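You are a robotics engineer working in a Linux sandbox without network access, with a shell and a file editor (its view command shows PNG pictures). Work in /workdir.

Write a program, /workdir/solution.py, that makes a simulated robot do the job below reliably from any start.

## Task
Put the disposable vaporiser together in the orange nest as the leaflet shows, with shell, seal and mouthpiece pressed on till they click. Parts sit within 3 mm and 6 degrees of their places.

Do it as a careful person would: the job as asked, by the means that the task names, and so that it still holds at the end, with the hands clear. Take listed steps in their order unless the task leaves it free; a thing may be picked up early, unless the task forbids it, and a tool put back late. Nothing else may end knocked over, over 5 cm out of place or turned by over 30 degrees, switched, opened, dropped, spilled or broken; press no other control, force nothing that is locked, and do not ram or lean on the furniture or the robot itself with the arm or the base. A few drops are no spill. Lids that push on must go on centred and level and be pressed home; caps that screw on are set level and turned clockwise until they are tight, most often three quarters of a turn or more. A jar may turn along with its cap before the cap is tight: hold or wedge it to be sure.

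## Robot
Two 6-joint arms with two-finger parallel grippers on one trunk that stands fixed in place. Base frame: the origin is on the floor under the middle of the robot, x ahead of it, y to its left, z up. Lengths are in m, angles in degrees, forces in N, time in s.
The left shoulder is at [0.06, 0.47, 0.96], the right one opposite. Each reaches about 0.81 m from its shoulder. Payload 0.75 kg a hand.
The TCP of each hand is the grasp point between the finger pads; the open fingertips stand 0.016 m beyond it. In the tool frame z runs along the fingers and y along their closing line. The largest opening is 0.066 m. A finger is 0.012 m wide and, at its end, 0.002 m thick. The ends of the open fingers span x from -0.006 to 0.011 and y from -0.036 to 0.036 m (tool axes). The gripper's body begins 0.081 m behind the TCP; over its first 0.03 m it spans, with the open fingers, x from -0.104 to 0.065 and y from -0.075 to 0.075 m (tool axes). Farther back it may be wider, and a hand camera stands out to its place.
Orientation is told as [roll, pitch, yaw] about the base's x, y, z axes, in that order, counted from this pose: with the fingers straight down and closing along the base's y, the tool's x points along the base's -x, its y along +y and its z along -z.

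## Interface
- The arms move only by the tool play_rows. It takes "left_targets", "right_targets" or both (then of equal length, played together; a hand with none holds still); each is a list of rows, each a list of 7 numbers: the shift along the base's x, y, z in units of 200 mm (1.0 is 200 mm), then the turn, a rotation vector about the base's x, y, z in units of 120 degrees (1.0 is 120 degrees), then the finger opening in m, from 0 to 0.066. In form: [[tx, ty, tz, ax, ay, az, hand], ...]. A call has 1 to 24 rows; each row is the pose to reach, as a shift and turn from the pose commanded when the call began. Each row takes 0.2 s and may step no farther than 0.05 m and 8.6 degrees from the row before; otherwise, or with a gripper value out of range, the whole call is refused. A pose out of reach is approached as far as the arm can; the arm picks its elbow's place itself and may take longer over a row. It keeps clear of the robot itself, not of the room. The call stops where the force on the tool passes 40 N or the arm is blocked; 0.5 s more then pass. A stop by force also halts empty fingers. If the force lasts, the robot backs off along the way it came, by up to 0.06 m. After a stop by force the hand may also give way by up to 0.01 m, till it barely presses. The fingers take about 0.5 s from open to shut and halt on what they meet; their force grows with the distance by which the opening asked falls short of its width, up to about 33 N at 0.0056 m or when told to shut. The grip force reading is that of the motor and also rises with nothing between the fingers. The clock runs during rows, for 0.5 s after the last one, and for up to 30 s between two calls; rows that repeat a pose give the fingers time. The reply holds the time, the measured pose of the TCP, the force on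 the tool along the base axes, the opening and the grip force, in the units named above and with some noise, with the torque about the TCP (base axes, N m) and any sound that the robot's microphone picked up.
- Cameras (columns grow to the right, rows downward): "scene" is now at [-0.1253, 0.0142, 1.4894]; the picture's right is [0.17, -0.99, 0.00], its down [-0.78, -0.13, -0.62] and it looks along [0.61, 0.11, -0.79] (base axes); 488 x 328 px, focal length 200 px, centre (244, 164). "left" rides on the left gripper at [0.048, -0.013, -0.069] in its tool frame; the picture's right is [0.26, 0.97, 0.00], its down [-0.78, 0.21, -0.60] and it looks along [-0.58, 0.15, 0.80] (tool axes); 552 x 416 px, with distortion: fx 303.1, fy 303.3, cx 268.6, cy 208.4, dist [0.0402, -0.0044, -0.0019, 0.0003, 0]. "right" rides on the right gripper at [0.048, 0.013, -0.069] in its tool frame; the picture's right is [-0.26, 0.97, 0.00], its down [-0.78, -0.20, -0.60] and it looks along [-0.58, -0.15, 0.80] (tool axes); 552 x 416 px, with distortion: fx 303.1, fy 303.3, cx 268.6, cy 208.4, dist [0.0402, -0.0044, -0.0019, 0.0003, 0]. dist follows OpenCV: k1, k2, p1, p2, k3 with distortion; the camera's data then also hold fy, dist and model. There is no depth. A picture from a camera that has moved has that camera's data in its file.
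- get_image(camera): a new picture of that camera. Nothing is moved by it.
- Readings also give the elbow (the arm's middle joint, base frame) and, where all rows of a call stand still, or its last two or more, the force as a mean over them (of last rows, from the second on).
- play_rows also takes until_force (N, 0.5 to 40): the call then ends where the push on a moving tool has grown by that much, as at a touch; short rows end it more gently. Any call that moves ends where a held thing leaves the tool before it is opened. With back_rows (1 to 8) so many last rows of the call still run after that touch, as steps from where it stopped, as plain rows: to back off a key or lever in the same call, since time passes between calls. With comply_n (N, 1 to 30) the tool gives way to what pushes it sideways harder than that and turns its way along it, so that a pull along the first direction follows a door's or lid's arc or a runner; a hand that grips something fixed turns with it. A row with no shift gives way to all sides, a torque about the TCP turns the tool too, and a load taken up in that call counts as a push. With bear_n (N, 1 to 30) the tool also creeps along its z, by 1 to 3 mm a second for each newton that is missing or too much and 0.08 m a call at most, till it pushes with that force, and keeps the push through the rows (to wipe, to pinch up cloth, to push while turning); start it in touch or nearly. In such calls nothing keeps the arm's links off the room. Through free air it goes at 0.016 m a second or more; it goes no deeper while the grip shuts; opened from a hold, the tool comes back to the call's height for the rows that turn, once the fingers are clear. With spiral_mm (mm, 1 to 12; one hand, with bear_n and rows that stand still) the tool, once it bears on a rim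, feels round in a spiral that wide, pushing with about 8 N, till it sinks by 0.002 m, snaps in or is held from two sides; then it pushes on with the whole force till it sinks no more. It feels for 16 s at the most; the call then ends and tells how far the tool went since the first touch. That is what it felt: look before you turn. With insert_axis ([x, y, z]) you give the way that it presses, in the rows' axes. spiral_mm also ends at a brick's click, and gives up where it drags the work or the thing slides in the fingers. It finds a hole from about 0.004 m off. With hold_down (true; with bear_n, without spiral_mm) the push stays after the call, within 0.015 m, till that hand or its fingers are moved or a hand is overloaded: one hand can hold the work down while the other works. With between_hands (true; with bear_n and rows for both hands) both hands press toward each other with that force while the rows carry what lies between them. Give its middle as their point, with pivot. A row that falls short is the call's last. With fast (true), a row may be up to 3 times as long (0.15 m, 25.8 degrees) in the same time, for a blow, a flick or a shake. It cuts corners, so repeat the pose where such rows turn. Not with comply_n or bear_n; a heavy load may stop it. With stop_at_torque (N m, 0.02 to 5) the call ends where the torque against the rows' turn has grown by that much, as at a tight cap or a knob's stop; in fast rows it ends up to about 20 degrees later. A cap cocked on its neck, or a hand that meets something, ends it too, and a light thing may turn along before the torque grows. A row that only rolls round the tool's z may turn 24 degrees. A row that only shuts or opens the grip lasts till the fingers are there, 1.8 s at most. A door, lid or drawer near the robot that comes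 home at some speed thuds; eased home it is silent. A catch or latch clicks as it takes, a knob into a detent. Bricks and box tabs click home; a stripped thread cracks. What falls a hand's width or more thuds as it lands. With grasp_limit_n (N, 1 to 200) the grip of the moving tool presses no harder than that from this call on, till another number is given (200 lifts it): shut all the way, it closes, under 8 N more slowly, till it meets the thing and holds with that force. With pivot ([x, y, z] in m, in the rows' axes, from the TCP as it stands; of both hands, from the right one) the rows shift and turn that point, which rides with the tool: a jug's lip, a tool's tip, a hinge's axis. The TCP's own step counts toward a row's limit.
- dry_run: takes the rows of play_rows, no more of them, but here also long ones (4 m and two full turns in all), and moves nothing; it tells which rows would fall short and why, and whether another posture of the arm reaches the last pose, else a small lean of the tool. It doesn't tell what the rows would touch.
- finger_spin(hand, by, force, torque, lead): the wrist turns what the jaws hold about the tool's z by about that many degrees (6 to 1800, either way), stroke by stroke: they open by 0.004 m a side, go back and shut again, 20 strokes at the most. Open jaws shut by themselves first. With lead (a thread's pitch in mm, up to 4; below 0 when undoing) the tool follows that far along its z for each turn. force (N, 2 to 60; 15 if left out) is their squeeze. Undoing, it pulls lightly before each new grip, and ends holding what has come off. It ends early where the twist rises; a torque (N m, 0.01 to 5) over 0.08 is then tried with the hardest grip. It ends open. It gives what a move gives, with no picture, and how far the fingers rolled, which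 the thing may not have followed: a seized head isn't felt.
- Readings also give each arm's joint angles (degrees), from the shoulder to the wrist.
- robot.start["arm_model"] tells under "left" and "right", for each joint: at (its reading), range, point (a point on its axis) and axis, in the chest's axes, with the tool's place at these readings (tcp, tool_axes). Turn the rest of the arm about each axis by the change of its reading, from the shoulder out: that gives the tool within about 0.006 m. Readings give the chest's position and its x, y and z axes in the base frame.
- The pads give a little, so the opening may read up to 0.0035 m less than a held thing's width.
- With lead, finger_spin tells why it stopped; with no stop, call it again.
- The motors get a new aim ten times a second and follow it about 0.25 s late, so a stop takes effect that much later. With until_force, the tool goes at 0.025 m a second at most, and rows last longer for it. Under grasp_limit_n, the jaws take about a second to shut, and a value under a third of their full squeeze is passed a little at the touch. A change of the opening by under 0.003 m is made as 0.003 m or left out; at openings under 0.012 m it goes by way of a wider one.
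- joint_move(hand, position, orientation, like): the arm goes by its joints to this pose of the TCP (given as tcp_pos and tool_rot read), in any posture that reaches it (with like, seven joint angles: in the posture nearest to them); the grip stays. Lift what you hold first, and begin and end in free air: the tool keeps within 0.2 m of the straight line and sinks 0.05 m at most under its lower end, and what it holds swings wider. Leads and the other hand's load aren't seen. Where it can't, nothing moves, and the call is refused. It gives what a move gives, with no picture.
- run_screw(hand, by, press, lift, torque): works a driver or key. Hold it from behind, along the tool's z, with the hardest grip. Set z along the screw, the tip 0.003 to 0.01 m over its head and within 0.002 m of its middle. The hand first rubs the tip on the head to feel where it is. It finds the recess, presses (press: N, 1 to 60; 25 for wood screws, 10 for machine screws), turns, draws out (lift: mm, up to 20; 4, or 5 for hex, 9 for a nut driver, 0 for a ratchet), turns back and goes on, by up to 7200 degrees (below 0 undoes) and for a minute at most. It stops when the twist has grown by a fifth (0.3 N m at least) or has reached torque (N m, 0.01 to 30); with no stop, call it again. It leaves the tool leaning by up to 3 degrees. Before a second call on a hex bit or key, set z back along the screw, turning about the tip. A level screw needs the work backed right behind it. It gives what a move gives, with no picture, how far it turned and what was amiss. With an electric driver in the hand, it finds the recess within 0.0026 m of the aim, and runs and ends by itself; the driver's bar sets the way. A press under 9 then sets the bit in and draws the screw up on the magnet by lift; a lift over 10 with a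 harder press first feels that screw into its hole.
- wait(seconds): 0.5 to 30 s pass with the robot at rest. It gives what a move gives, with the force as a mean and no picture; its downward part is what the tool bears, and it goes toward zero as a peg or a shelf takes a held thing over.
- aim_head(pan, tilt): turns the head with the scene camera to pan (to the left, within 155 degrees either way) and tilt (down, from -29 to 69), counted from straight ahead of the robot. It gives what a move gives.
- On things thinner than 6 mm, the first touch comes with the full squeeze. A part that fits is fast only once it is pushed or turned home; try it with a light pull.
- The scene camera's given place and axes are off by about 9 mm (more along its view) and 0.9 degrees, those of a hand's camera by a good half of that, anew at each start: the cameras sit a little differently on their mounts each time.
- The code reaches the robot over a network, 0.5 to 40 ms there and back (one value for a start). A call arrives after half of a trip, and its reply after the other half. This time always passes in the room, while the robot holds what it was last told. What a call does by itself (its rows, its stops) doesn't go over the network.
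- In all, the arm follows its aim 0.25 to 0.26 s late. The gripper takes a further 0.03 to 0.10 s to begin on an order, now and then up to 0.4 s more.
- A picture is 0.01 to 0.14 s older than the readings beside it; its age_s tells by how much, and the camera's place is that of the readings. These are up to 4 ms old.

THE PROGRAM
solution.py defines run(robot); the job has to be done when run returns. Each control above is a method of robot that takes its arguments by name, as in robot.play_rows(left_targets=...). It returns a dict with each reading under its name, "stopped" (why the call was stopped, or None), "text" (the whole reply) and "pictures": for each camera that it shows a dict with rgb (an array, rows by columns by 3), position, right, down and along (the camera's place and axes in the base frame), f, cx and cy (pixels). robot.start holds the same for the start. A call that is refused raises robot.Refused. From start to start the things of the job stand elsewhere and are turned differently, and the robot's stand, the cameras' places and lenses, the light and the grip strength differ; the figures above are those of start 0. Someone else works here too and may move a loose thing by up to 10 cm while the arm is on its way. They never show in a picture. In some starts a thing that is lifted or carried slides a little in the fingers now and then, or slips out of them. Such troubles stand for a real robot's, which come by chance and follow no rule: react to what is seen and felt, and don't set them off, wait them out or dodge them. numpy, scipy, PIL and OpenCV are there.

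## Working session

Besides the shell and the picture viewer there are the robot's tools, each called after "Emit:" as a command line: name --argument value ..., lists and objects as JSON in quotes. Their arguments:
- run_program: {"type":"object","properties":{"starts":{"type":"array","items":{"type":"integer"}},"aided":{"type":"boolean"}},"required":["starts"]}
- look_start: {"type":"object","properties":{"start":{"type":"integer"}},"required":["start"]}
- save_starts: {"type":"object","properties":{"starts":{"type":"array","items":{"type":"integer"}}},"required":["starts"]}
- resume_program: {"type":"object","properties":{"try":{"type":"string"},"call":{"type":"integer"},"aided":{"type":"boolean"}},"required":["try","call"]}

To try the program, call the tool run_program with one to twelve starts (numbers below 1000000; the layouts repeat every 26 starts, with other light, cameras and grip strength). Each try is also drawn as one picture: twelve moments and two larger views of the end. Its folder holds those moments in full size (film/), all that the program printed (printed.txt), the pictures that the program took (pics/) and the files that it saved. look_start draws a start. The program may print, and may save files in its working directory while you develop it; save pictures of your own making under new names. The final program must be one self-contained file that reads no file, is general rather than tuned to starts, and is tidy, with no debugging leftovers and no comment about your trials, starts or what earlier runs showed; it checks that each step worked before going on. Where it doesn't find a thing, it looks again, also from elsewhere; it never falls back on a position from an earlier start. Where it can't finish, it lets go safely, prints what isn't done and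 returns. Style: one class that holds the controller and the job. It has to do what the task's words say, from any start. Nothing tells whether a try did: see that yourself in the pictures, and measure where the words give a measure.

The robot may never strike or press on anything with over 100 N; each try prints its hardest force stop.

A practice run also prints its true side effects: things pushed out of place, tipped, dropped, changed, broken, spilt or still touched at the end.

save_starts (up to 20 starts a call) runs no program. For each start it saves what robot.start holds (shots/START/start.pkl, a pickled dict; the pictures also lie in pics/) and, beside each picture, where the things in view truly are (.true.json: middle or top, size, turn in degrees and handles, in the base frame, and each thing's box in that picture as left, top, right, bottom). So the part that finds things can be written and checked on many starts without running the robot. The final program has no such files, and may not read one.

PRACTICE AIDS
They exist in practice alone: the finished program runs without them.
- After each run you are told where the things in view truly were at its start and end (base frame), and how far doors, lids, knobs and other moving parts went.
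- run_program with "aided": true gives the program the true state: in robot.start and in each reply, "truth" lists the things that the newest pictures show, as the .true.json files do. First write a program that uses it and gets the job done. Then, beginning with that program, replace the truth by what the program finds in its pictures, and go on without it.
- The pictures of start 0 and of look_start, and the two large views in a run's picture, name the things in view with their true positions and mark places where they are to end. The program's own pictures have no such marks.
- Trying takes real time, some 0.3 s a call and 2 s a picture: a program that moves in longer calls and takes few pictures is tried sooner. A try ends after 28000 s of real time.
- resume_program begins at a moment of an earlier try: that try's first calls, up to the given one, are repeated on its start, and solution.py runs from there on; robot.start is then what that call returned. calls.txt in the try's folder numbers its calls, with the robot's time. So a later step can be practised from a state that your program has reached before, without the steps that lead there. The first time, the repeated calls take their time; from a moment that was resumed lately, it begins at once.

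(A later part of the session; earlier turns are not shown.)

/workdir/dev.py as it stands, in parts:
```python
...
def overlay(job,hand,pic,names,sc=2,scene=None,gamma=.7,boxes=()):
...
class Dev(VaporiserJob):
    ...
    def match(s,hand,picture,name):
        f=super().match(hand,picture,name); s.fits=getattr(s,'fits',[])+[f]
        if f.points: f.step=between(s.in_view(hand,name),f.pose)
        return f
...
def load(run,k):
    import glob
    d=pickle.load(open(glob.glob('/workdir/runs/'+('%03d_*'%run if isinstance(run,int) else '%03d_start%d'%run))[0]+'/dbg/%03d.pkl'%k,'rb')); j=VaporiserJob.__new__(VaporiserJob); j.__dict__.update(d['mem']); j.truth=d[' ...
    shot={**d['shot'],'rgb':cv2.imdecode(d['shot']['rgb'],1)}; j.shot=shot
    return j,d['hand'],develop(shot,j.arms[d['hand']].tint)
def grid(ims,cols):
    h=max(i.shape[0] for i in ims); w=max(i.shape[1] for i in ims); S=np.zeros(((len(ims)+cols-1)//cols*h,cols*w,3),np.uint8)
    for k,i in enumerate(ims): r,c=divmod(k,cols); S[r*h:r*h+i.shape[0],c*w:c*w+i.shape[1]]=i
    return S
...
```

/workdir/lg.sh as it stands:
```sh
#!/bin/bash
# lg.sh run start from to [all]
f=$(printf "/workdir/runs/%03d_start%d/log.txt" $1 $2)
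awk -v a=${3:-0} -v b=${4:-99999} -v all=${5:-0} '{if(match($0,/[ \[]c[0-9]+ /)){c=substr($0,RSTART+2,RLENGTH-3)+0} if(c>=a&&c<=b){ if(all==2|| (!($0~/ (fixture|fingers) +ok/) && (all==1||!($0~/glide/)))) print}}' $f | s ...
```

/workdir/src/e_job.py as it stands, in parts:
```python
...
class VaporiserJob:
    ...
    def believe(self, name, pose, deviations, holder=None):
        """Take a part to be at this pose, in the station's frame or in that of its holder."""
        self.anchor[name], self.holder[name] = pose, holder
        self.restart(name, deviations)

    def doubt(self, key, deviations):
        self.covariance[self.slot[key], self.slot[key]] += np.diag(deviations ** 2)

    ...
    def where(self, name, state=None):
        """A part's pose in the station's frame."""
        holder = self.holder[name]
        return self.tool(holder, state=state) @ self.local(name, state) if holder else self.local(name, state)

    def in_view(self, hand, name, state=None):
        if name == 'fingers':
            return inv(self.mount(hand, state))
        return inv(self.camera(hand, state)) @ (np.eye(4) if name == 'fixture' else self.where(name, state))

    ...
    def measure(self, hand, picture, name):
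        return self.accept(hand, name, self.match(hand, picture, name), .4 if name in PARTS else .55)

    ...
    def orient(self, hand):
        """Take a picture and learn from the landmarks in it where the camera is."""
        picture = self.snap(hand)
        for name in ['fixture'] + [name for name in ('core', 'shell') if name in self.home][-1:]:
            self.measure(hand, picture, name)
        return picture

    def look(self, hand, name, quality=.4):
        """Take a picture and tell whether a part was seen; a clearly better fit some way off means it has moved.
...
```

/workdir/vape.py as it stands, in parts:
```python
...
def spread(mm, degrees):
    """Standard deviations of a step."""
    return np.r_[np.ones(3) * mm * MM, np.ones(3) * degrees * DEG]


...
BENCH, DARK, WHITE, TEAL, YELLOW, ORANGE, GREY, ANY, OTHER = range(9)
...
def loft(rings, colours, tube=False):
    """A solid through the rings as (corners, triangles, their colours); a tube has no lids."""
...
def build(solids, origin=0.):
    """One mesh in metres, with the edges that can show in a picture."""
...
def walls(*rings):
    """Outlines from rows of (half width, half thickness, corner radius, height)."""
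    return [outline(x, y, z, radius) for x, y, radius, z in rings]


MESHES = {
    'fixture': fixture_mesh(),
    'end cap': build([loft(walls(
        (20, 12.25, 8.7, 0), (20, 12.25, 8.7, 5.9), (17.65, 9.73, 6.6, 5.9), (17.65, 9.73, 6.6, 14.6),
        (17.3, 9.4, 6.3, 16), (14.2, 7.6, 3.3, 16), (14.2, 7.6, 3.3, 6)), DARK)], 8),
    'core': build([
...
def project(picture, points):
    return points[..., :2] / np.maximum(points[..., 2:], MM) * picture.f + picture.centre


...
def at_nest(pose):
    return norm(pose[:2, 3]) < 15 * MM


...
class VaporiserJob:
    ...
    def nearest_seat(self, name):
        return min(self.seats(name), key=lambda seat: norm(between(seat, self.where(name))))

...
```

Emit:
run_program --starts '[52013,2,7,20]' --aided true

```text
start 52013: the program ran to its end; ended at 983 s after 455 calls; force stops 0; side effects: none; picture: runs/039_start52013/film.png
truly, at the start (base frame, m): end cap middle [0.301, 0.201, 0.768], turned -85.0 degrees; filled core middle [0.42, 0.26, 0.806], turned -90.0 degrees; teal shell middle [0.421, 0.01, 0.772], turned -130.0 degrees; top seal middle [0.356, 0.181, 0.771], turned 113.0 degrees; mouthpiece middle [0.351, -0.094, 0.771], turned -109.0 degrees; belt stop key middle [0.54, -0.035, 0.825], slid to -0.0 (shut 0.0, open 0.005); belt start key middle [0.54, 0.028, 0.825], slid to -0.0 (shut 0.0, open 0.005); counter zero key middle [0.54, -0.098, 0.825], slid to -0.0 (shut 0.0, open 0.005); emergency stop middle [0.533, -0.175, 0.843], slid to -0.0 (shut 0.0, open 0.009); main switch of the belt middle [0.648, 0.028, 0.825], turned to 90.0 degrees (shut 0.0, open 90.0); belt speed dial middle [0.648, -0.048, 0.825], turned to 70.0 degrees (shut 0.0, open 140.0); reject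 bin middle [0.61, 0.2, 0.802], turned -90.0 degrees; bench lamp switch middle [0.648, -0.124, 0.825], turned to 90.0 degrees (shut 0.0, open 90.0); call lamp switch middle [0.648, -0.2, 0.825], turned to 0.0 degrees (shut 0.0, open 90.0); test key middle [0.519, -0.347, 0.81], slid to -0.0 (shut 0.0, open 0.005); top right parts cabinet drawer middle [0.725, 0.374, 0.929], slid to 0.0 (shut 0.0, open 0.125)
truly, at the end (base frame, m): end cap middle [0.43, 0.13, 0.774], turned -90.0 degrees; teal shell middle [0.43, 0.13, 0.811], turned 90.0 degrees; mouthpiece middle [0.43, 0.13, 0.868], turned 90.0 degrees; test key middle [0.519, -0.347, 0.81], slid to -0.0 (shut 0.0, open 0.005); tester power switch middle [0.573, -0.347, 0.81], turned to 90.0 degrees (shut 0.0, open 90.0); emergency stop middle [0.533, -0.175, 0.843], slid to -0.0 (shut 0.0, open 0.009); top right parts cabinet drawer middle [0.725, 0.374, 0.929], slid to 0.0 (shut 0.0, open 0.125); top third parts cabinet drawer middle [0.725, 0.471, 0.929], slid to 0.0 (shut 0.0, open 0.125)
truly, parts that move: belt stop key slides from 0 (shut) to 5 (open) mm: -0 at the start, -0 to -0 on the way, -0 at the end; belt start key slides from 0 (shut) to 5 (open) mm: -0 at the start, -0 to -0 on the way, -0 at the end; counter zero key slides from 0 (shut) to 5 (open) mm: -0 at the start, -0 to -0 on the way, -0 at the end; emergency stop slides from 0 (shut) to 9 (open) mm: -0 at the start, -0 to -0 on the way, -0 at the end; main switch of the belt turns from 0 (shut) to 90 (open) degrees: 90 at the start, 90 to 90 on the way, 90 at the end; belt speed dial turns from 0 (shut) to 140 (open) degrees: 70 at the start, 70 to 70 on the way, 70 at the end; bench lamp switch turns from 0 (shut) to 90 (open) degrees: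 90 at the start, 90 to 90 on the way, 90 at the end; call lamp switch turns from 0 (shut) to 90 (open) degrees: 0 at the start, 0 to 0 on the way, 0 at the end
SWING end cap by 40
HITCH c78 pic26 the end cap is not where it was
SWING end cap by -40
HITCH c95 pic32 the end cap has slid in the fingers
SWING core by -30
HITCH c159 pic47 the core has slid in the fingers
SWING shell by 55
HITCH c200 pic56 the shell has slid in the fingers
SWING seal by -30
HITCH c311 pic75 the seal has slid in the fingers
SWING mouthpiece by 30
HITCH c389 pic93 the mouthpiece has slid in the fingers
The vaporiser is put together.

start 2: the program ran to its end; ended at 2220 s after 1082 calls; force stops 0; side effects: none; picture: runs/039_start2/film.png
truly, at the start (base frame, m): end cap middle [0.444, -0.048, 0.768], turned -42.0 degrees; filled core middle [0.42, 0.21, 0.806], turned -90.0 degrees; teal shell middle [0.421, -0.166, 0.772], turned 140.0 degrees; top seal middle [0.304, 0.145, 0.771], turned -20.0 degrees; mouthpiece middle [0.285, 0.024, 0.771], turned 160.0 degrees; belt stop key middle [0.54, -0.085, 0.825], slid to -0.0 (shut 0.0, open 0.005); counter zero key middle [0.54, -0.148, 0.825], slid to -0.0 (shut 0.0, open 0.005); emergency stop middle [0.533, -0.225, 0.843], slid to -0.0 (shut 0.0, open 0.009); belt start key middle [0.54, -0.022, 0.825], slid to -0.0 (shut 0.0, open 0.005); reject bin middle [0.61, 0.15, 0.802], turned -90.0 degrees
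truly, at the end (base frame, m): end cap middle [0.43, 0.08, 0.774], turned -90.0 degrees; teal shell middle [0.43, 0.08, 0.811], turned 90.0 degrees; mouthpiece middle [0.43, 0.08, 0.868], turned 90.0 degrees; test key middle [0.519, -0.397, 0.81], slid to -0.0 (shut 0.0, open 0.005); tester power switch middle [0.573, -0.397, 0.81], turned to 90.0 degrees (shut 0.0, open 90.0); emergency stop middle [0.533, -0.225, 0.843], slid to -0.0 (shut 0.0, open 0.009); counter zero key middle [0.54, -0.148, 0.825], slid to -0.0 (shut 0.0, open 0.005); top third parts cabinet drawer middle [0.725, 0.421, 0.929], slid to 0.0 (shut 0.0, open 0.125); call lamp switch middle [0.648, -0.25, 0.825], turned to 0.0 degrees (shut 0.0, open 90.0)
truly, parts that move: belt stop key slides from 0 (shut) to 5 (open) mm: -0 at the start, -0 to -0 on the way, -0 at the end; counter zero key slides from 0 (shut) to 5 (open) mm: -0 at the start, -0 to -0 on the way, -0 at the end; emergency stop slides from 0 (shut) to 9 (open) mm: -0 at the start, -0 to -0 on the way, -0 at the end; belt start key slides from 0 (shut) to 5 (open) mm: -0 at the start, -0 to -0 on the way, -0 at the end; top third parts cabinet drawer slides from 0 (shut) to 125 (open) mm: 0 at the start, 0 to 0 on the way, 0 at the end; tester power switch turns from 0 (shut) to 90 (open) degrees: 90 at the start, 90 to 90 on the way, 90 at the end; call lamp switch turns from 0 (shut) to 90 (open) degrees: 0 at the start, 0 to 0 on the way, 0 at the end; test key slides from 0 (shut) to 5 (open) mm: -0 at the start, -0 to -0 on the way, -0 at the end
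SWING end cap by 35
HITCH c176 pic50 the end cap has slid in the fingers
  [c239 play_rows] stopped in row 23 (left hand): the held thing left the tool; the commanded pose is now the measured one
HITCH c239 pic63 the left arm was stopped
  [c569 play_rows] stopped in row 19 (left hand): the held thing left the tool; the commanded pose is now the measured one
HITCH c569 pic133 the left arm was stopped
  [c622 play_rows] stopped in row 15 (left hand): the held thing left the tool; the commanded pose is now the measured one
HITCH c622 pic145 the left arm was stopped
SWING core by 45
HITCH c738 pic172 the core has slid in the fingers
  NO GRASP
HITCH c866 pic201 the shell has slid in the fingers
SWING seal by -35
HITCH c956 pic214 the seal has slid in the fingers
SWING mouthpiece by 55
HITCH c1011 pic226 the mouthpiece has slid in the fingers
HITCH c1037 pic232 the mouthpiece has slid in the fingers
The vaporiser is put together.

start 7: the program ran to its end; ended at 1311 s after 502 calls; force stops 0; side effects: none; picture: runs/039_start7/film.png
truly, at the start (base frame, m): end cap middle [0.369, -0.076, 0.768], turned 161.0 degrees; filled core middle [0.47, 0.16, 0.806], turned -90.0 degrees; teal shell middle [0.458, -0.124, 0.772], turned 13.0 degrees; top seal middle [0.389, 0.14, 0.771], turned -16.0 degrees; mouthpiece middle [0.376, 0.08, 0.771], turned -130.0 degrees; belt start key middle [0.59, -0.072, 0.825], slid to -0.0 (shut 0.0, open 0.005); belt stop key middle [0.59, -0.135, 0.825], slid to -0.0 (shut 0.0, open 0.005); counter zero key middle [0.59, -0.198, 0.825], slid to -0.0 (shut 0.0, open 0.005); emergency stop middle [0.583, -0.275, 0.843], slid to -0.0 (shut 0.0, open 0.009); main switch of the belt middle [0.698, -0.072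, 0.825], turned to 90.0 degrees (shut 0.0, open 90.0); belt speed dial middle [0.698, -0.148, 0.825], turned to 70.0 degrees (shut 0.0, open 140.0); bench lamp switch middle [0.698, -0.224, 0.825], turned to 90.0 degrees (shut 0.0, open 90.0); reject bin middle [0.66, 0.1, 0.802], turned -90.0 degrees; call lamp switch middle [0.698, -0.3, 0.825], turned to 0.0 degrees (shut 0.0, open 90.0); test key middle [0.569, -0.447, 0.81], slid to -0.0 (shut 0.0, open 0.005)
truly, at the end (base frame, m): filled core middle [0.481, 0.029, 0.812], turned -90.0 degrees; teal shell middle [0.421, -0.071, 0.78], turned -49.0 degrees; top seal middle [0.389, 0.14, 0.771], turned -16.0 degrees; mouthpiece middle [0.376, 0.08, 0.771], turned -130.0 degrees; test key middle [0.569, -0.447, 0.81], slid to -0.0 (shut 0.0, open 0.005); emergency stop middle [0.583, -0.275, 0.843], slid to -0.0 (shut 0.0, open 0.009); tester power switch middle [0.623, -0.447, 0.81], turned to 90.0 degrees (shut 0.0, open 90.0)
truly, parts that move: belt start key slides from 0 (shut) to 5 (open) mm: -0 at the start, -0 to -0 on the way, -0 at the end; belt stop key slides from 0 (shut) to 5 (open) mm: -0 at the start, -0 to -0 on the way, -0 at the end; counter zero key slides from 0 (shut) to 5 (open) mm: -0 at the start, -0 to -0 on the way, -0 at the end; emergency stop slides from 0 (shut) to 9 (open) mm: -0 at the start, -0 to -0 on the way, -0 at the end; main switch of the belt turns from 0 (shut) to 90 (open) degrees: 90 at the start, 90 to 90 on the way, 90 at the end; belt speed dial turns from 0 (shut) to 140 (open) degrees: 70 at the start, 70 to 70 on the way, 70 at the end; bench lamp switch turns from 0 (shut) to 90 (open) degrees: 90 at the start, 90 to 90 on the way, 90 at the end; call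 lamp switch turns from 0 (shut) to 90 (open) degrees: 0 at the start, 0 to 0 on the way, 0 at the end
SWING end cap by -30
HITCH c87 pic29 the end cap has slid in the fingers
SWING core by 30
HITCH c214 pic57 the core has slid in the fingers
  NO GRASP
HITCH c248 pic64 the core has slid in the fingers
  [c249 play_rows] stopped in row 6 (left hand): the held thing left the tool; the commanded pose is now the measured one
HITCH c249 pic64 the left arm was stopped
SWING shell by -40
  [c305 play_rows] stopped in row 19 (right hand): the held thing left the tool; the commanded pose is now the measured one
HITCH c305 pic78 the right arm was stopped
Stopped, as the shell could not be found.
Not fitted: shell, seal, mouthpiece.

start 20: the program ran to its end; ended at 1175 s after 577 calls; force stops 0; side effects: none; picture: runs/039_start20/film.png
truly, at the start (base frame, m): end cap middle [0.324, 0.189, 0.768], turned 80.0 degrees; filled core middle [0.42, 0.21, 0.806], turned -90.0 degrees; teal shell middle [0.3, 0.083, 0.772], turned -49.0 degrees; top seal middle [0.465, 0.256, 0.771], turned -44.0 degrees; mouthpiece middle [0.437, -0.08, 0.771], turned -20.0 degrees; belt start key middle [0.54, -0.022, 0.825], slid to -0.0 (shut 0.0, open 0.005); belt stop key middle [0.54, -0.085, 0.825], slid to -0.0 (shut 0.0, open 0.005); top right parts cabinet drawer middle [0.725, 0.324, 0.929], slid to 0.0 (shut 0.0, open 0.125); top third parts cabinet drawer middle [0.725, 0.421, 0.929], slid to 0.0 (shut 0.0, open 0.125); counter zero key middle [0.54, -0.148, 0.825], slid to -0.0 (shut 0.0, open 0.005); middle right parts cabinet drawer middle [0.725, 0.324, 0.858], slid to 0.0 (shut 0.0, open 0.125); middle third parts cabinet drawer middle [0.725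, 0.421, 0.858], slid to 0.0 (shut 0.0, open 0.125); top second parts cabinet drawer middle [0.725, 0.518, 0.929], slid to 0.0 (shut 0.0, open 0.125); emergency stop middle [0.533, -0.225, 0.843], slid to -0.0 (shut 0.0, open 0.009); main switch of the belt middle [0.648, -0.022, 0.825], turned to 90.0 degrees (shut 0.0, open 90.0); middle second parts cabinet drawer middle [0.725, 0.518, 0.858], slid to 0.0 (shut 0.0, open 0.125)
truly, at the end (base frame, m): end cap middle [0.43, 0.08, 0.774], turned -91.0 degrees; teal shell middle [0.43, 0.08, 0.811], turned 90.0 degrees; mouthpiece middle [0.43, 0.08, 0.868], turned 90.0 degrees; test key middle [0.519, -0.397, 0.81], slid to -0.0 (shut 0.0, open 0.005); tester power switch middle [0.573, -0.397, 0.81], turned to 90.0 degrees (shut 0.0, open 90.0); emergency stop middle [0.533, -0.225, 0.843], slid to -0.0 (shut 0.0, open 0.009); counter zero key middle [0.54, -0.148, 0.825], slid to -0.0 (shut 0.0, open 0.005); top third parts cabinet drawer middle [0.725, 0.421, 0.929], slid to 0.0 (shut 0.0, open 0.125); call lamp switch middle [0.648, -0.25, 0.825], turned to 0.0 degrees (shut 0.0, open 90.0)
truly, parts that move: belt start key slides from 0 (shut) to 5 (open) mm: -0 at the start, -0 to -0 on the way, -0 at the end; belt stop key slides from 0 (shut) to 5 (open) mm: -0 at the start, -0 to -0 on the way, -0 at the end; top right parts cabinet drawer slides from 0 (shut) to 125 (open) mm: 0 at the start, 0 to 0 on the way, 0 at the end; top third parts cabinet drawer slides from 0 (shut) to 125 (open) mm: 0 at the start, 0 to 0 on the way, 0 at the end; counter zero key slides from 0 (shut) to 5 (open) mm: -0 at the start, -0 to -0 on the way, -0 at the end; middle right parts cabinet drawer slides from 0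 (shut) to 125 (open) mm: 0 at the start, 0 to 0 on the way, 0 at the end; middle third parts cabinet drawer slides from 0 (shut) to 125 (open) mm: 0 at the start, 0 to 0 on the way, 0 at the end; top second parts cabinet drawer slides from 0 (shut) to 125 (open) mm: 0 at the start, 0 to 0 on the way, 0 at the end
SWING end cap by -55
HITCH c82 pic29 the end cap has slid in the fingers
HITCH c136 pic39 the end cap is not where it was
SWING core by 35
HITCH c217 pic59 the core has slid in the fingers
  NO GRASP
SWING shell by -30
HITCH c319 pic82 the shell has slid in the fingers
SWING seal by -50
HITCH c427 pic101 the seal has slid in the fingers
SWING mouthpiece by 40
HITCH c508 pic119 the mouthpiece has slid in the fingers
The vaporiser is put together.
```

```bash
cd /workdir && ./lg.sh 39 7 205 310 | grep -v "fixture\|fingers" | cut -c1-190 | head -70
```

```text
 pic54 c206 l core ok n107 q0.96 m0.72 s2.8 [0.3 0.2 0.4 -0.5 0.5 0.3] || n115 q0.95 m0.73 s0.3 [0.5 0.3 0.6 -0.8 0.6 0.8] ERR [-0.3 -0.1 -0.1] y-0 t1
 pic55 c208 l core ok n102 q0.93 m0.59 s1.4 [0 -0.1 0 0.1 0.5 -0.1] || n102 q0.96 m0.60 s0.1 [0.1 -0.1 0 0.2 0.6 -0.2] ERR [-0.2 -0.1 -0.1] y0 t0
 pic56 c212 l core ok n134 q0.86 m0.51 s1.7 [-0.5 -0.6 -0.4 1 -0.3 -1.1] || n134 q0.86 m0.52 s1.1 [-0.5 -0.6 -0.4 1.1 -0.3 -1.1] ERR [-1 0 -0.4] y1 t2
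INSERT core c212 t454 pic56 left at [-10.9 137.1 78.9] tilt31
 pic57 c214 l core ok n176 q0.18 m0.11 s2.6 [0.2 0.5 0.2 0.3 0.1 -0.] || *n124 q0.74 m0.41 s1.5 [0.2 0 2.7 -5.5 -0.6 0.1] ERR [-0.1 -0.2 -0.8] y-0 t0
PUT_DOWN core c215 t462 pic57 left at [1.5 -3.9 102.7] tilt29
 pic58 c218 l core ok n129 q0.76 m0.49 s0.9 [0.1 0 0 -0.1 0.4 -0.1] || n111 q0.89 m0.53 s1.6 [0.7 0.8 1.2 -2 0.8 1.3] ERR [-0.7 -0.5 -1.] y-0 t1
LET_GO core c223 t476 pic58 left at [-114.8 199.9 41.1] tilt9
LOCATE core c225 t478 pic58 None at [-115 200 41.7] tilt9
SEARCH c225 t478 pic58 
 pic59 c228 l core ok n305 q0.63 m0.48 s1.4 [-0.7 -0.9 0.4 -0.5 0.4 -1.] ERR [-1.9 -0.7 0.4] y-0 t-0
 NO GRASP
PUSH_FREE core c228 t482 pic59 None at [-81.9 231.3 9.4] tilt87
LOCATE core c233 t499 pic59 None at [-81.9 231.3 9.4] tilt87
SEARCH c233 t499 pic59 
 pic60 c236 l core ok n331 q0.76 m0.47 s1.0 [0.1 -0.4 -0.5 0 0.2 0.6] ERR [-1.1 0.3 0.7] y1 t-3
 grasp left lean37 w32 q[17 48 80 19 86 27.]
TAKE core c236 t503 pic60 None at [-79.1 255.3 9.7] tilt87
 pic61 c239 l core ok n259 q0.78 m0.56 s2.8 [-0.2 -0.4 0.5 0.3 -1 0.8] || n258 q0.76 m0.55 s1.9 [-0.1 -0.4 0.7 0 -0.8 1.] ERR [-1.2 0.4 0.6] y1 t-3
 pic62 c241 l core ok n263 q0.71 m0.52 s2.8 [0.2 -0.4 0.5 -0.4 -0.8 0.4] || n263 q0.70 m0.52 s1.9 [0.3 -0.5 0.6 -0.5 -0.7 0.7] ERR [-1.3 0.4 0.6] y1 t-3
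 pic63 c243 l core ok n275 q0.73 m0.47 s1.8 [0 0.2 -0.3 -0.1 -0.6 0.2] || n276 q0.73 m0.47 s1.5 [0 0.2 -0.2 -0.2 -0.6 0.2] ERR [-1.2 0.5 0.6] y0 t-3
 pic64 c248 l core ok n286 q0.31 m0.21 s2.3 [1.4 0.9 -0.9 -0.2 -1.2 0.5] || *n248 q0.74 m0.57 s1.6 [-0.6 -1.2 4.5 -3.1 -0.7 -0.9] ERR [-1 0.1 1.2] y1 t1
INSERT core c248 t521 pic64 left at [-79 256.1 28.2] tilt59
 CARRY core z 50 138 77 rows25
 [c249 play_rows] stopped in row 6 (left hand): the held thing left the tool; the commanded pose is now the measured one
HITCH c249 pic64 the left arm was stopped
CK endcap call 251 clock 528
LOCATE end cap c251 t528 pic64 None at [0 0 14.] tilt0
 pic65 c255 l end cap ok n83 q0.70 m0.41 s1.4 [-0.4 0.1 -0.3 0.4 0.2 -0.] || n86 q0.76 m0.46 s1.7 [0 0.1 -4.4 6.3 1.7 0.7] ERR [0 -0.3 0.3] y0 t0
CK core call 255 clock 537
LOCATE core c255 t537 pic65 None at [-78.8 255.7 128.8] tilt59
SEARCH c255 t537 pic65 
 pic66 c257 l core ok n279 q0.77 m0.53 s2.6 [-0.7 -1.4 1.2 -0.5 0.3 0.] ERR [0.2 1.1 0.3] y2 t-0
 grasp left lean37 w32 q[9 53 69 21 89 -147.]
TAKE core c257 t542 pic66 None at [-14.8 291.1 9.3] tilt87
 pic67 c261 l core ok n238 q0.75 m0.54 s3.9 [-0.1 1 1.9 -0.8 -0.5 1.3] || n244 q0.75 m0.55 s3.4 [-1.4 0.5 2.3 -0.6 -3 2.2] ERR [-0.4 0.5 0.4] y2 t-0
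 pic68 c263 l core ok n213 q0.73 m0.49 s3.3 [-0.5 -0.1 0.6 -0.4 -0.5 1.] || n215 q0.70 m0.50 s2.6 [-1.5 -0.5 0.8 -0.1 -2.3 1.8] ERR [-0.8 0.5 0.3] y1 t0
 pic69 c265 l core ok n146 q0.74 m0.43 s3.7 [-0.4 0.6 -0.3 0 -0.5 1.] || n162 q0.67 m0.45 s2.1 [-0.7 0.4 0.3 0.2 -1.5 1.4] ERR [-0.8 0.7 0.5] y1 t0
 pic70 c269 l core ok n104 q0.72 m0.51 s2.9 [-0.4 -0.7 -0.9 2.3 0.2 1.9] || n139 q0.79 m0.49 s0.8 [-0.3 -0.1 0.2 -0.1 -0.6 2.] ERR [-0.6 1.2 0.4] y-0 t-3
INSERT core c269 t561 pic70 left at [-16.6 290.2 39.4] tilt85
 CARRY core z 67 149 77 rows29
 pic71 c272 l core ok n99 q0.62 m0.39 s3.7 [0.1 0.1 0.6 0.7 -0.1 1.2] || *n118 q0.92 m0.59 s2.3 [0.1 1.4 0.7 -2.5 1 5.8] ERR [0.1 0.5 -0.8] y-0 t0
PASS_RIM core c272 t570 pic71 left at [-1.9 -0.5 74.2] tilt1
 pic72 c274 l core ok n115 q0.95 m0.59 s0.6 [-0.1 0 0 0 -0.1 0.2] || n115 q0.93 m0.59 s0.2 [-0.1 0 0 0 -0.2 0.2] ERR [-0.2 0.3 -1.1] y0 t-1
LET_GO core c283 t586 pic72 left at [0.9 -0.1 51.6] tilt0
LOCATE core c285 t589 pic72 None at [0 0 52.] tilt0
 pic73 c288 l core ok n173 q0.92 m0.68 s2.2 [0.6 -0.7 0.8 -0.4 -0.7 -0.1] || n178 q0.89 m0.69 s0.5 [0.7 -0.8 1.4 -0.9 -0.8 -0.3] ERR [-0.2 0.5 -0.4] y0 t1
CK shell call 288 clock 592
LOCATE shell c288 t592 pic73 None at [-22.6 -154.2 12.4] tilt90
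SEARCH c288 t592 pic73 
 pic74 c293 r shell ok n282 q1.00 m0.91 s0.6 [0 0 0 -0.3 -0.1 -0.1] ERR [0 0.3 0.4] y-1 t-0
 grasp right lean30 w40 q[29 44 84 40 51 81.]
SWING shell by -40
TAKE shell c293 t608 pic74 None at [-22 -153.7 12.4] tilt90
 pic75 c296 r shell ok n222 q0.98 m0.87 s1.7 [-0.1 0.3 1.1 0.4 0 -0.2] || n222 q0.98 m0.87 s1.0 [-0.1 0.3 1 0.4 0 -0.2] ERR [0 0.2 0.3] y-0 t0
 pic76 c298 r shell ok n226 q0.96 m0.84 s0.7 [-0.1 0.2 -0.2 0 0 -0.] || n226 q0.96 m0.84 s0.5 [-0.1 0.2 -0.2 0 0 -0.] ERR [0 0.2 0.4] y-0 t0
 pic77 c300 r shell ok n222 q0.96 m0.79 s0.8 [-0.1 0.1 0.3 0 0 -0.] || n222 q0.95 m0.79 s0.3 [-0.1 0.1 0.3 0 0 -0.] ERR [0 0.1 0.4] y-0 t0
 pic78 c304 r shell ok n218 q0.92 m0.73 s0.2 [0 0 0.1 0.1 -0.1 -0.] || n218 q0.92 m0.73 s0.1 [0 0 0.1 0.1 -0.1 -0.] ERR [-0.8 0.4 0.3] y0 t0
INSERT shell c304 t627 pic78 right at [-23.1 -153.2 39.1] tilt50
 CARRY shell z 61 150 138 rows18
 [c305 play_rows] stopped in row 19 (right hand): the held thing left the tool; the commanded pose is now the measured one
HITCH c305 pic78 the right arm was stopped
CK core call 307 clock 635
LOCATE core c307 t635 pic78 None at [0 0 52.] tilt0
 pic79 c310 r core ok n166 q0.92 m0.73 s1.8 [-0.6 0.7 -0.2 -0.3 -0.1 0.1] || n166 q0.93 m0.73 s0.3 [-0.5 0.8 -0.1 -1.2 0.3 0.2] ERR [-0.9 0.2 0.4] y-0 t0
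CK shell call 310 clock 642
LOCATE shell c310 t642 pic79 None at [11.9 -54.8 140.3] tilt14
SEARCH c310 t642 pic79 
```

```bash
cd /workdir && ./lg.sh 39 2 60 740 | grep  "^[A-Z]\|grasp\|stopped" | cut -c1-150 | head -120
```

```text
CK endcap call 68 clock 191
LOCATE end cap c68 t191 pic25 None at [14.6 -127.3 7.9] tilt0
SEARCH c68 t191 pic25 
 grasp right lean10 w35 q[47 48 68 3 53 -0.]
TAKE end cap c70 t198 pic26 None at [13.3 -128.4 8.] tilt0
PUT_DOWN end cap c83 t228 pic30 right at [13.2 -127.7 39.4] tilt1
LET_GO end cap c90 t243 pic31 right at [-149.3 -118.4 9.3] tilt0
LOCATE end cap c92 t246 pic31 None at [-150 -120 8.] tilt0
SEARCH c92 t246 pic31 
 grasp left lean0 w20 q[66 53 58 1 70 26.]
TAKE end cap c95 t250 pic32 None at [-149.2 -119 8.1] tilt0
INSERT end cap c113 t288 pic36 left at [-149.8 -117.3 34.8] tilt1
PASS_RIM end cap c115 t294 pic37 left at [1.1 -0.6 51.8] tilt1
LET_GO end cap c131 t317 pic38 left at [-0.1 -0.3 15.4] tilt0
LOCATE end cap c133 t322 pic38 None at [0 0 14.] tilt0
 grasp left lean6 w20 q[44 51 61 5 73 134.]
TAKE end cap c136 t328 pic39 None at [-2.9 -0.2 16.4] tilt6
PUT_DOWN end cap c150 t356 pic43 left at [-0.4 -0.1 44.2] tilt4
LET_GO end cap c158 t377 pic44 left at [-149.6 19.3 10.2] tilt0
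LOCATE end cap c160 t381 pic44 None at [-150 20 8.] tilt0
SEARCH c160 t381 pic44 
 grasp left lean0 w20 q[58 32 100 1 48 -0.]
SWING end cap by 35
TAKE end cap c163 t386 pic45 None at [-149.1 19.2 7.9] tilt0
INSERT end cap c174 t405 pic49 left at [-153.8 25.9 34.4] tilt35
HITCH c176 pic50 the end cap has slid in the fingers
PUT_DOWN end cap c177 t414 pic50 left at [-0.4 -1.5 74.9] tilt31
LET_GO end cap c184 t430 pic51 left at [-149.6 120.6 9.3] tilt0
LOCATE end cap c186 t434 pic51 None at [-150 120 8.] tilt0
SEARCH c186 t434 pic51 
 grasp left lean1 w20 q[49 21 121 2 39 9.]
TAKE end cap c189 t437 pic52 None at [-149 119.8 8.] tilt1
INSERT end cap c200 t458 pic56 left at [-148.8 120.1 37.] tilt1
PASS_RIM end cap c203 t466 pic57 left at [0.1 0.1 47.8] tilt1
LET_GO end cap c219 t490 pic58 left at [0.6 0 15.2] tilt0
LOCATE end cap c221 t494 pic58 None at [0 0 14.] tilt0
 grasp left lean5 w20 q[44 51 61 5 73 133.]
TAKE end cap c224 t500 pic59 None at [-2.9 0.2 16.7] tilt5
PUT_DOWN end cap c238 t528 pic63 left at [-0.3 0.7 44.4] tilt3
 [c239 play_rows] stopped in row 23 (left hand): the held thing left the tool; the commanded pose is now the measured one
HITCH c239 pic63 the left arm was stopped
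LOCATE end cap c241 t538 pic63 None at [-76.1 0.7 74.4] tilt1
SEARCH c241 t538 pic63 
 grasp left lean20 w20 q[59 40 87 -24 54 95.]
TAKE end cap c244 t542 pic64 None at [-69.1 -0.8 8.2] tilt1
INSERT end cap c256 t571 pic68 left at [-69.4 1.9 36.9] tilt4
PASS_RIM end cap c259 t578 pic69 left at [-1 -2.1 44.] tilt2
LET_GO end cap c273 t604 pic70 left at [0.4 0.8 17.1] tilt0
LOCATE end cap c275 t608 pic70 None at [0 0 14.] tilt0
 grasp left lean6 w20 q[44 51 61 6 73 -48.]
TAKE end cap c279 t616 pic71 None at [-3.4 -0.2 17.] tilt6
PUT_DOWN end cap c290 t639 pic75 left at [0 0 44.6] tilt2
LET_GO end cap c298 t656 pic76 left at [-149.4 19.9 9.8] tilt0
LOCATE end cap c300 t661 pic76 None at [-150 20 8.] tilt0
SEARCH c300 t661 pic76 
 grasp left lean20 w20 q[49 34 99 26 54 -115.]
TAKE end cap c303 t665 pic77 None at [-149.3 19.4 7.8] tilt0
PUT_DOWN end cap c316 t696 pic81 left at [-150.2 20.6 37.7] tilt1
LET_GO end cap c323 t712 pic82 left at [-150.2 -119.7 9.7] tilt0
LOCATE end cap c325 t717 pic82 None at [-150 -120 8.] tilt0
SEARCH c325 t717 pic82 
 grasp left lean0 w20 q[66 53 58 1 70 -23.]
TAKE end cap c330 t732 pic83 None at [-150.2 -119.9 8.1] tilt0
INSERT end cap c345 t771 pic87 left at [-148.4 -119.4 35.2] tilt3
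PASS_RIM end cap c347 t777 pic88 left at [-0.1 0.3 49.7] tilt0
LET_GO end cap c364 t812 pic89 left at [0.5 -0.6 14.3] tilt0
LOCATE end cap c366 t816 pic89 None at [0 0 14.] tilt0
 grasp left lean22 w20 q[38 43 79 27 52 -65.]
TAKE end cap c369 t822 pic90 None at [-3.1 0.1 17.] tilt6
PUT_DOWN end cap c380 t845 pic94 left at [0 1 44.5] tilt2
LET_GO end cap c387 t856 pic95 left at [-148.7 -122 10.1] tilt1
LOCATE end cap c389 t860 pic95 None at [-150 -120 8.] tilt0
SEARCH c389 t860 pic95 
 grasp left lean0 w20 q[66 54 56 1 70 -23.]
TAKE end cap c394 t875 pic96 None at [-148.7 -123.2 8.1] tilt0
INSERT end cap c408 t913 pic100 left at [-149 -123 37.4] tilt2
PASS_RIM end cap c410 t919 pic101 left at [-2.4 -0.6 47.9] tilt0
LET_GO end cap c423 t936 pic102 left at [0.4 -0.6 15.6] tilt0
LOCATE end cap c425 t941 pic102 None at [0 0 14.] tilt0
 grasp left lean6 w20 q[44 50 62 7 71 133.]
TAKE end cap c428 t946 pic103 None at [-3.9 -0.6 17.9] tilt6
PUT_DOWN end cap c442 t978 pic107 left at [0 0.7 41.4] tilt4
LET_GO end cap c450 t998 pic108 left at [-79.3 -0.6 8.4] tilt0
LOCATE end cap c452 t1002 pic108 None at [-80 0 8.] tilt0
SEARCH c452 t1002 pic108 
 grasp left lean20 w20 q[57 52 62 -9 84 151.]
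TAKE end cap c455 t1007 pic109 None at [-79.3 -0.9 8.2] tilt1
INSERT end cap c470 t1046 pic113 left at [-78.1 -0.3 39.6] tilt2
PASS_RIM end cap c473 t1057 pic114 left at [-0.7 2.5 47.2] tilt1
LET_GO end cap c485 t1071 pic115 left at [0.2 -0.3 15.9] tilt0
LOCATE end cap c487 t1075 pic115 None at [0 0 14.] tilt0
 grasp left lean21 w20 q[39 43 78 26 53 -64.]
TAKE end cap c491 t1082 pic116 None at [-3 0.4 16.] tilt6
PUT_DOWN end cap c504 t1107 pic120 left at [-0.3 1.4 43.3] tilt4
LET_GO end cap c511 t1120 pic121 left at [-79.1 -121.7 10.3] tilt0
LOCATE end cap c513 t1124 pic121 None at [-80 -120 8.] tilt0
SEARCH c513 t1124 pic121 
 grasp left lean20 w20 q[59 47 73 1 41 0.]
TAKE end cap c518 t1140 pic122 None at [-78.5 -122.1 7.9] tilt0
INSERT end cap c532 t1180 pic126 left at [-79.2 -121.7 38.2] tilt2
PASS_RIM end cap c534 t1184 pic127 left at [-0.9 0.7 48.4] tilt0
LET_GO end cap c552 t1219 pic128 left at [0.8 0.7 15.2] tilt0
LOCATE end cap c554 t1224 pic128 None at [0 0 14.] tilt0
 grasp left lean6 w20 q[44 52 59 6 74 -46.]
TAKE end cap c557 t1231 pic129 None at [-2.4 0 16.] tilt6
PUT_DOWN end cap c568 t1254 pic133 left at [0.1 1.9 43.1] tilt3
 [c569 play_rows] stopped in row 19 (left hand): the held thing left the tool; the commanded pose is now the measured one
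HITCH c569 pic133 the left arm was stopped
LOCATE end cap c571 t1262 pic133 None at [-149.8 18.5 63.2] tilt0
SEARCH c571 t1262 pic133 
 grasp left lean20 w20 q[58 24 117 3 19 -3.]
TAKE end cap c574 t1267 pic134 None at [-144.9 18.7 8.] tilt0
INSERT end cap c586 t1293 pic138 left at [-144.9 18.3 38.8] tilt2
PASS_RIM end cap c588 t1299 pic139 left at [-0.4 1.4 48.6] tilt0
LET_GO end cap c602 t1316 pic140 left at [0.6 0.4 15.1] tilt0
LOCATE end cap c604 t1321 pic140 None at [0 0 14.] tilt0
 grasp left lean6 w20 q[44 51 61 6 73 134.]
TAKE end cap c607 t1328 pic141 None at [-3.2 -0.3 17.3] tilt6
PUT_DOWN end cap c620 t1359 pic145 left at [0.1 -0.3 43.2] tilt4
 [c622 play_rows] stopped in row 15 (left hand): the held thing left the tool; the commanded pose is now the measured one
```

```bash
cd /workdir && export OMP_NUM_THREADS=1 OPENBLAS_NUM_THREADS=1 && for r in 26 27 28 34 39; do for d in runs/0${r}_*; do s=${d##*start}; ./lg.sh $r $s | grep -A3 "^LOCATE end cap.*\[0 0 14" | grep "end cap [oB]" | sed "s/^/$r $s /" ; done; done | sed -E 's/\[[^]]*\] \|\|/||/' | cut -c1-150 | awk '/\*/' ; python - <<'E'
from dev import *
ims=[]
for run,k in [((39,2),39),((39,2),90),((26,20),31),((26,16),34)]:
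    j,h,pic=load(run,k); j.snap=lambda hand:pic; j.orient(h)
    c=project(pic,j.in_view(h,'end cap')[None,:3,3])[0].astype(int)
    def crop(im): return cv2.getRectSubPix(im,(400,300),(float(c[0]*3),float(c[1]*3)))
    a=crop(overlay(j,h,pic,[],3,gamma=.5)); b=crop(overlay(j,h,pic,['end cap'],3,gamma=.5)); j.look(h,'end cap',.5); d=crop(overlay(j,h,pic,['end cap'],3,gamma=.5)); ims+=[a,b,d]
cv2.imwrite('v/a.png',grid(ims,3))
E
```

```text
27 2  pic35 c118 l end cap ok n82 q0.65 m0.45 s5.0 || *n90 q0.82 m0.51 s1.9 [-0.6 2 -5.1 -4.2 -4.3 -0.7] ERR [-3.8 -0.5 3.9] y-0 t6
27 24  pic43 c143 l end cap ok n82 q0.72 m0.49 s3.3 || *n85 q0.89 m0.53 s1.6 [-0.4 0.7 -4.2 4.3 -1.2 -0.6] ERR [-2.6 -0.2 3.3] y0 t4
28 9  pic44 c152 l end cap ok n67 q0.60 m0.34 s1.4 || *n87 q0.79 m0.43 s1.6 [-1 1.5 -4 -2.3 -4.8 -2.6] ERR [-3.3 -0.1 2.9] y0 t6
39 2  pic39 c136 l end cap ok n82 q0.61 m0.45 s5.1 || *n86 q0.76 m0.48 s1.4 [-0.8 1.4 -3.4 -2.2 -5 -1.8] ERR [-2.9 -0.2 2.4] y-0 t6
39 2  pic59 c224 l end cap ok n81 q0.62 m0.46 s5.0 || *n87 q0.83 m0.52 s1.5 [-0.8 1.1 -3.7 -2.5 -4.9 -0.8] ERR [-2.9 0.2 2.7] y0 t5
39 2  pic71 c279 l end cap ok n83 q0.63 m0.43 s4.7 || *n88 q0.82 m0.50 s1.6 [-0.9 1.6 -4.2 -3.8 -4.6 -0.6] ERR [-3.4 -0.2 3.] y-0 t6
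39 2  pic90 c369 l end cap ok n85 q0.61 m0.45 s4.9 || *n90 q0.77 m0.50 s1.6 [-0.8 1.2 -4.1 -3.4 -4.7 -0.9] ERR [-3.1 0.1 3.] y0 t6
39 2  pic103 c428 l end cap ok n82 q0.65 m0.43 s5.0 || *n74 q0.81 m0.52 s2.0 [-0.7 2.2 -5.1 -3.7 -4.6 -2.1] ERR [-3.9 -0.6 3.9] y-1 t6
39 2  pic116 c491 l end cap ok n85 q0.62 m0.42 s4.2 || *n86 q0.76 m0.50 s1.4 [-1.3 0.9 -3.3 -2.6 -5.4 -1.3] ERR [-3 0.4 2.] y-0 t6
39 2  pic129 c557 l end cap ok n81 q0.60 m0.46 s4.9 || *n89 q0.76 m0.49 s1.3 [-0.8 1 -2.9 -2.5 -5.2 -1.4] ERR [-2.4 0 2.] y0 t6
39 2  pic141 c607 l end cap ok n83 q0.61 m0.45 s4.6 || *n91 q0.85 m0.51 s1.7 [-0.6 1.6 -4.3 -2.4 -4.9 -1.6] ERR [-3.2 -0.3 3.3] y0 t6
39 2  pic153 c658 l end cap ok n85 q0.68 m0.42 s3.9 || *n90 q0.78 m0.50 s1.5 [-1.1 1 -3.7 -4.3 -4.6 0.] ERR [-3 0.3 2.6] y-0 t6
39 20  pic38 c131 l end cap ok n79 q0.62 m0.43 s3.0 || *n78 q0.81 m0.52 s2.3 [-0.5 2.4 -6.1 -5.2 -3.9 -1.6] ERR [-4.3 -0.6 4.8] y-1 t7
39 7  pic38 c139 l end cap ok n80 q0.65 m0.38 s4.1 || *n86 q0.78 m0.44 s1.6 [-0.3 0.3 -4.3 4.8 -1.3 -1.4] ERR [-2.9 -0.1 3.1] y-0 t5
```

View /workdir/v/a.png

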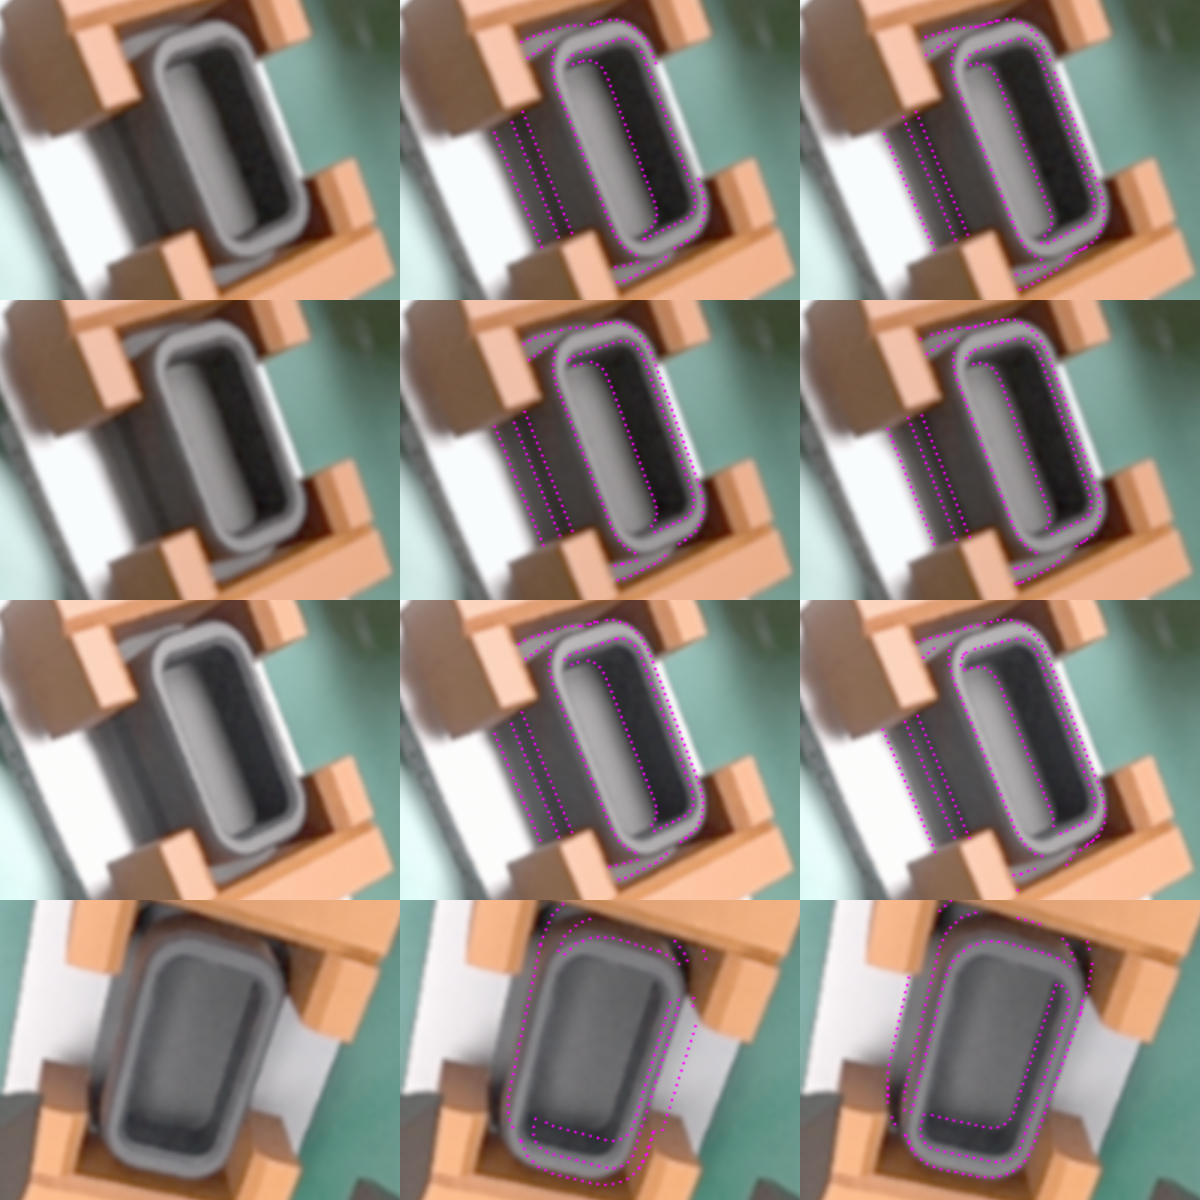

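```bash
cd /workdir && export OMP_NUM_THREADS=1 OPENBLAS_NUM_THREADS=1 && for r in 26 27 28 34 39; do for d in runs/0${r}_*; do s=${d##*start}; ./lg.sh $r $s | grep "^TAKE" | awk -v p="$r $s" '{match($0,/\[[^]]*\]/); split(substr($0,RSTART+1,RLENGTH-2),a," "); if (a[1]^2+a[2]^2<225) print p, $2}' ; done; done | sort | uniq -c; cat > capfit.py <<'E'
from dev import *
import glob,re,vape
# pictures in which the cap is truly at rest in the nest or on the bench
C=[]
for d in sorted(glob.glob('runs/0*_start*')):
    r=int(d[5:8]); st=int(d.split('start')[1])
    if r not in(26,27,28,39): continue
    for l in open(d+'/log.txt'):
        m=re.match(r'\s+pic(\d+) c(\d+) (\w) end cap\s+ok',l)
        if m: C.append((r,st,int(m[1])))
R=np.random.default_rng(0); S=[]; cnt={'nest':0,'bench':0,'held':0}
for i in R.permutation(len(C)):
    c=C[i]; j,h,pic=load(c[:2],c[2]); t=j.truth['end cap']
    if 'end cap' not in j.holder or 'end cap' in j.fallen: continue
    kind='held' if j.holder['end cap'] else 'nest' if at_nest(j.where('end cap')) else 'bench'
    if cnt[kind]>=30: continue
    j.snap=lambda hand:pic; j.orient(h)
    if kind=='nest': j.believe('end cap',j.nearest_seat('end cap'),spread(.5,.5))
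    else: j.measure(h,pic,'end cap'); j.doubt('end cap',spread(.5,.5))
    cnt[kind]+=1; S.append((kind,j,h,pic))
    if min(cnt.values())>=30: break
base=dict(fl=5.9,ox=17.65,oy=9.73,orr=6.6,ch=14.6,tx=17.3,ty=9.4,ix=14.2,iy=7.6,ir=3.3,fz=6.)
def mesh(p): return build([loft(walls((20,12.25,8.7,0),(20,12.25,8.7,p['fl']),(p['ox'],p['oy'],p['orr'],p['fl']),(p['ox'],p['oy'],p['orr'],p['ch']),(p['tx'],p['ty'],6.3,16),(p['ix'],p['iy'],p['ir'],16),(p['ix'],p['iy'],p['ir'],p['fz'])),DARK)],8)
def score(p):
    vape.MESHES['end cap']=mesh(p); out={k:[] for k in cnt}
    for kind,j,h,pic in S:
        f=j.match(h,pic,'end cap'); out[kind].append((f.merit,f.quality,f.surprise))
    return ' | '.join('%s m%.3f q%.2f s%.1f'%(k,*np.mean(v,0)) for k,v in out.items())
if __name__=='__main__':
    for key,vals in eval(sys.argv[1]).items():
        for v in vals: print(key,v,score({**base,**eval(sys.argv[2]),key:v}),flush=True)
E
(timeout 550 python capfit.py "{'fz':[7,6,5,4.5,4,3.5,3,2.5,2,1.5]}" "{}" > o0.txt & timeout 550 python capfit.py "{'fl':[5,5.5,6.3,6.8],'iy':[7.2,7.4,7.8,8],'ix':[13.8,14.6,15]}" "{}" > o1.txt; wait); cat o0.txt o1.txt
```

```text
      1 26 11 end
      1 26 16 end
      1 26 22 mouthpiece
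      1 26 6 end
      1 27 2 end
      1 27 24 end
      1 28 9 end
      1 34 12 mouthpiece
      1 34 12 seal
      1 34 12 shell
      1 34 52003 mouthpiece
      1 34 52003 seal
      1 34 52003 shell
      9 39 2 end
      2 39 20 end
      1 39 7 end
fz 7 nest m0.439 q0.71 s2.2 | bench m0.536 q0.76 s1.0 | held m0.413 q0.72 s0.8
fz 6 nest m0.459 q0.73 s2.7 | bench m0.546 q0.76 s1.0 | held m0.422 q0.74 s0.7
fz 5 nest m0.487 q0.74 s2.7 | bench m0.559 q0.76 s1.0 | held m0.426 q0.71 s0.9
fz 4.5 nest m0.496 q0.73 s2.5 | bench m0.561 q0.76 s1.0 | held m0.425 q0.72 s0.9
fz 4 nest m0.500 q0.71 s2.2 | bench m0.561 q0.76 s1.0 | held m0.425 q0.72 s0.9
fz 3.5 nest m0.503 q0.71 s2.1 | bench m0.560 q0.75 s1.1 | held m0.426 q0.73 s0.9
fz 3 nest m0.503 q0.73 s2.5 | bench m0.560 q0.76 s1.1 | held m0.428 q0.73 s1.0
fz 2.5 nest m0.507 q0.74 s2.9 | bench m0.561 q0.76 s1.1 | held m0.429 q0.72 s1.1
fz 2 nest m0.512 q0.73 s2.5 | bench m0.559 q0.76 s1.1 | held m0.428 q0.72 s1.1
fz 1.5 nest m0.513 q0.73 s2.2 | bench m0.556 q0.76 s1.1 | held m0.425 q0.73 s1.0
fl 5 nest m0.451 q0.67 s2.9 | bench m0.536 q0.76 s1.1 | held m0.420 q0.73 s0.8
fl 5.5 nest m0.453 q0.71 s2.8 | bench m0.542 q0.76 s1.1 | held m0.422 q0.74 s0.7
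fl 6.3 nest m0.463 q0.75 s2.4 | bench m0.541 q0.76 s1.3 | held m0.419 q0.73 s0.8
fl 6.8 nest m0.465 q0.76 s2.4 | bench m0.513 q0.76 s1.6 | held m0.415 q0.73 s1.3
iy 7.2 nest m0.467 q0.75 s2.9 | bench m0.522 q0.76 s1.6 | held m0.411 q0.74 s1.5
iy 7.4 nest m0.461 q0.72 s2.9 | bench m0.534 q0.76 s1.3 | held m0.416 q0.73 s1.1
iy 7.8 nest m0.463 q0.73 s2.3 | bench m0.550 q0.77 s1.0 | held m0.431 q0.75 s1.0
iy 8 nest m0.457 q0.74 s2.1 | bench m0.533 q0.78 s1.3 | held m0.428 q0.76 s1.5
ix 13.8 nest m0.458 q0.73 s2.6 | bench m0.539 q0.74 s1.2 | held m0.421 q0.73 s1.3
ix 14.6 nest m0.477 q0.76 s2.5 | bench m0.544 q0.78 s1.3 | held m0.426 q0.76 s1.3
ix 15 nest m0.472 q0.79 s2.7 | bench m0.533 q0.80 s1.9 | held m0.434 q0.77 s2.0
```

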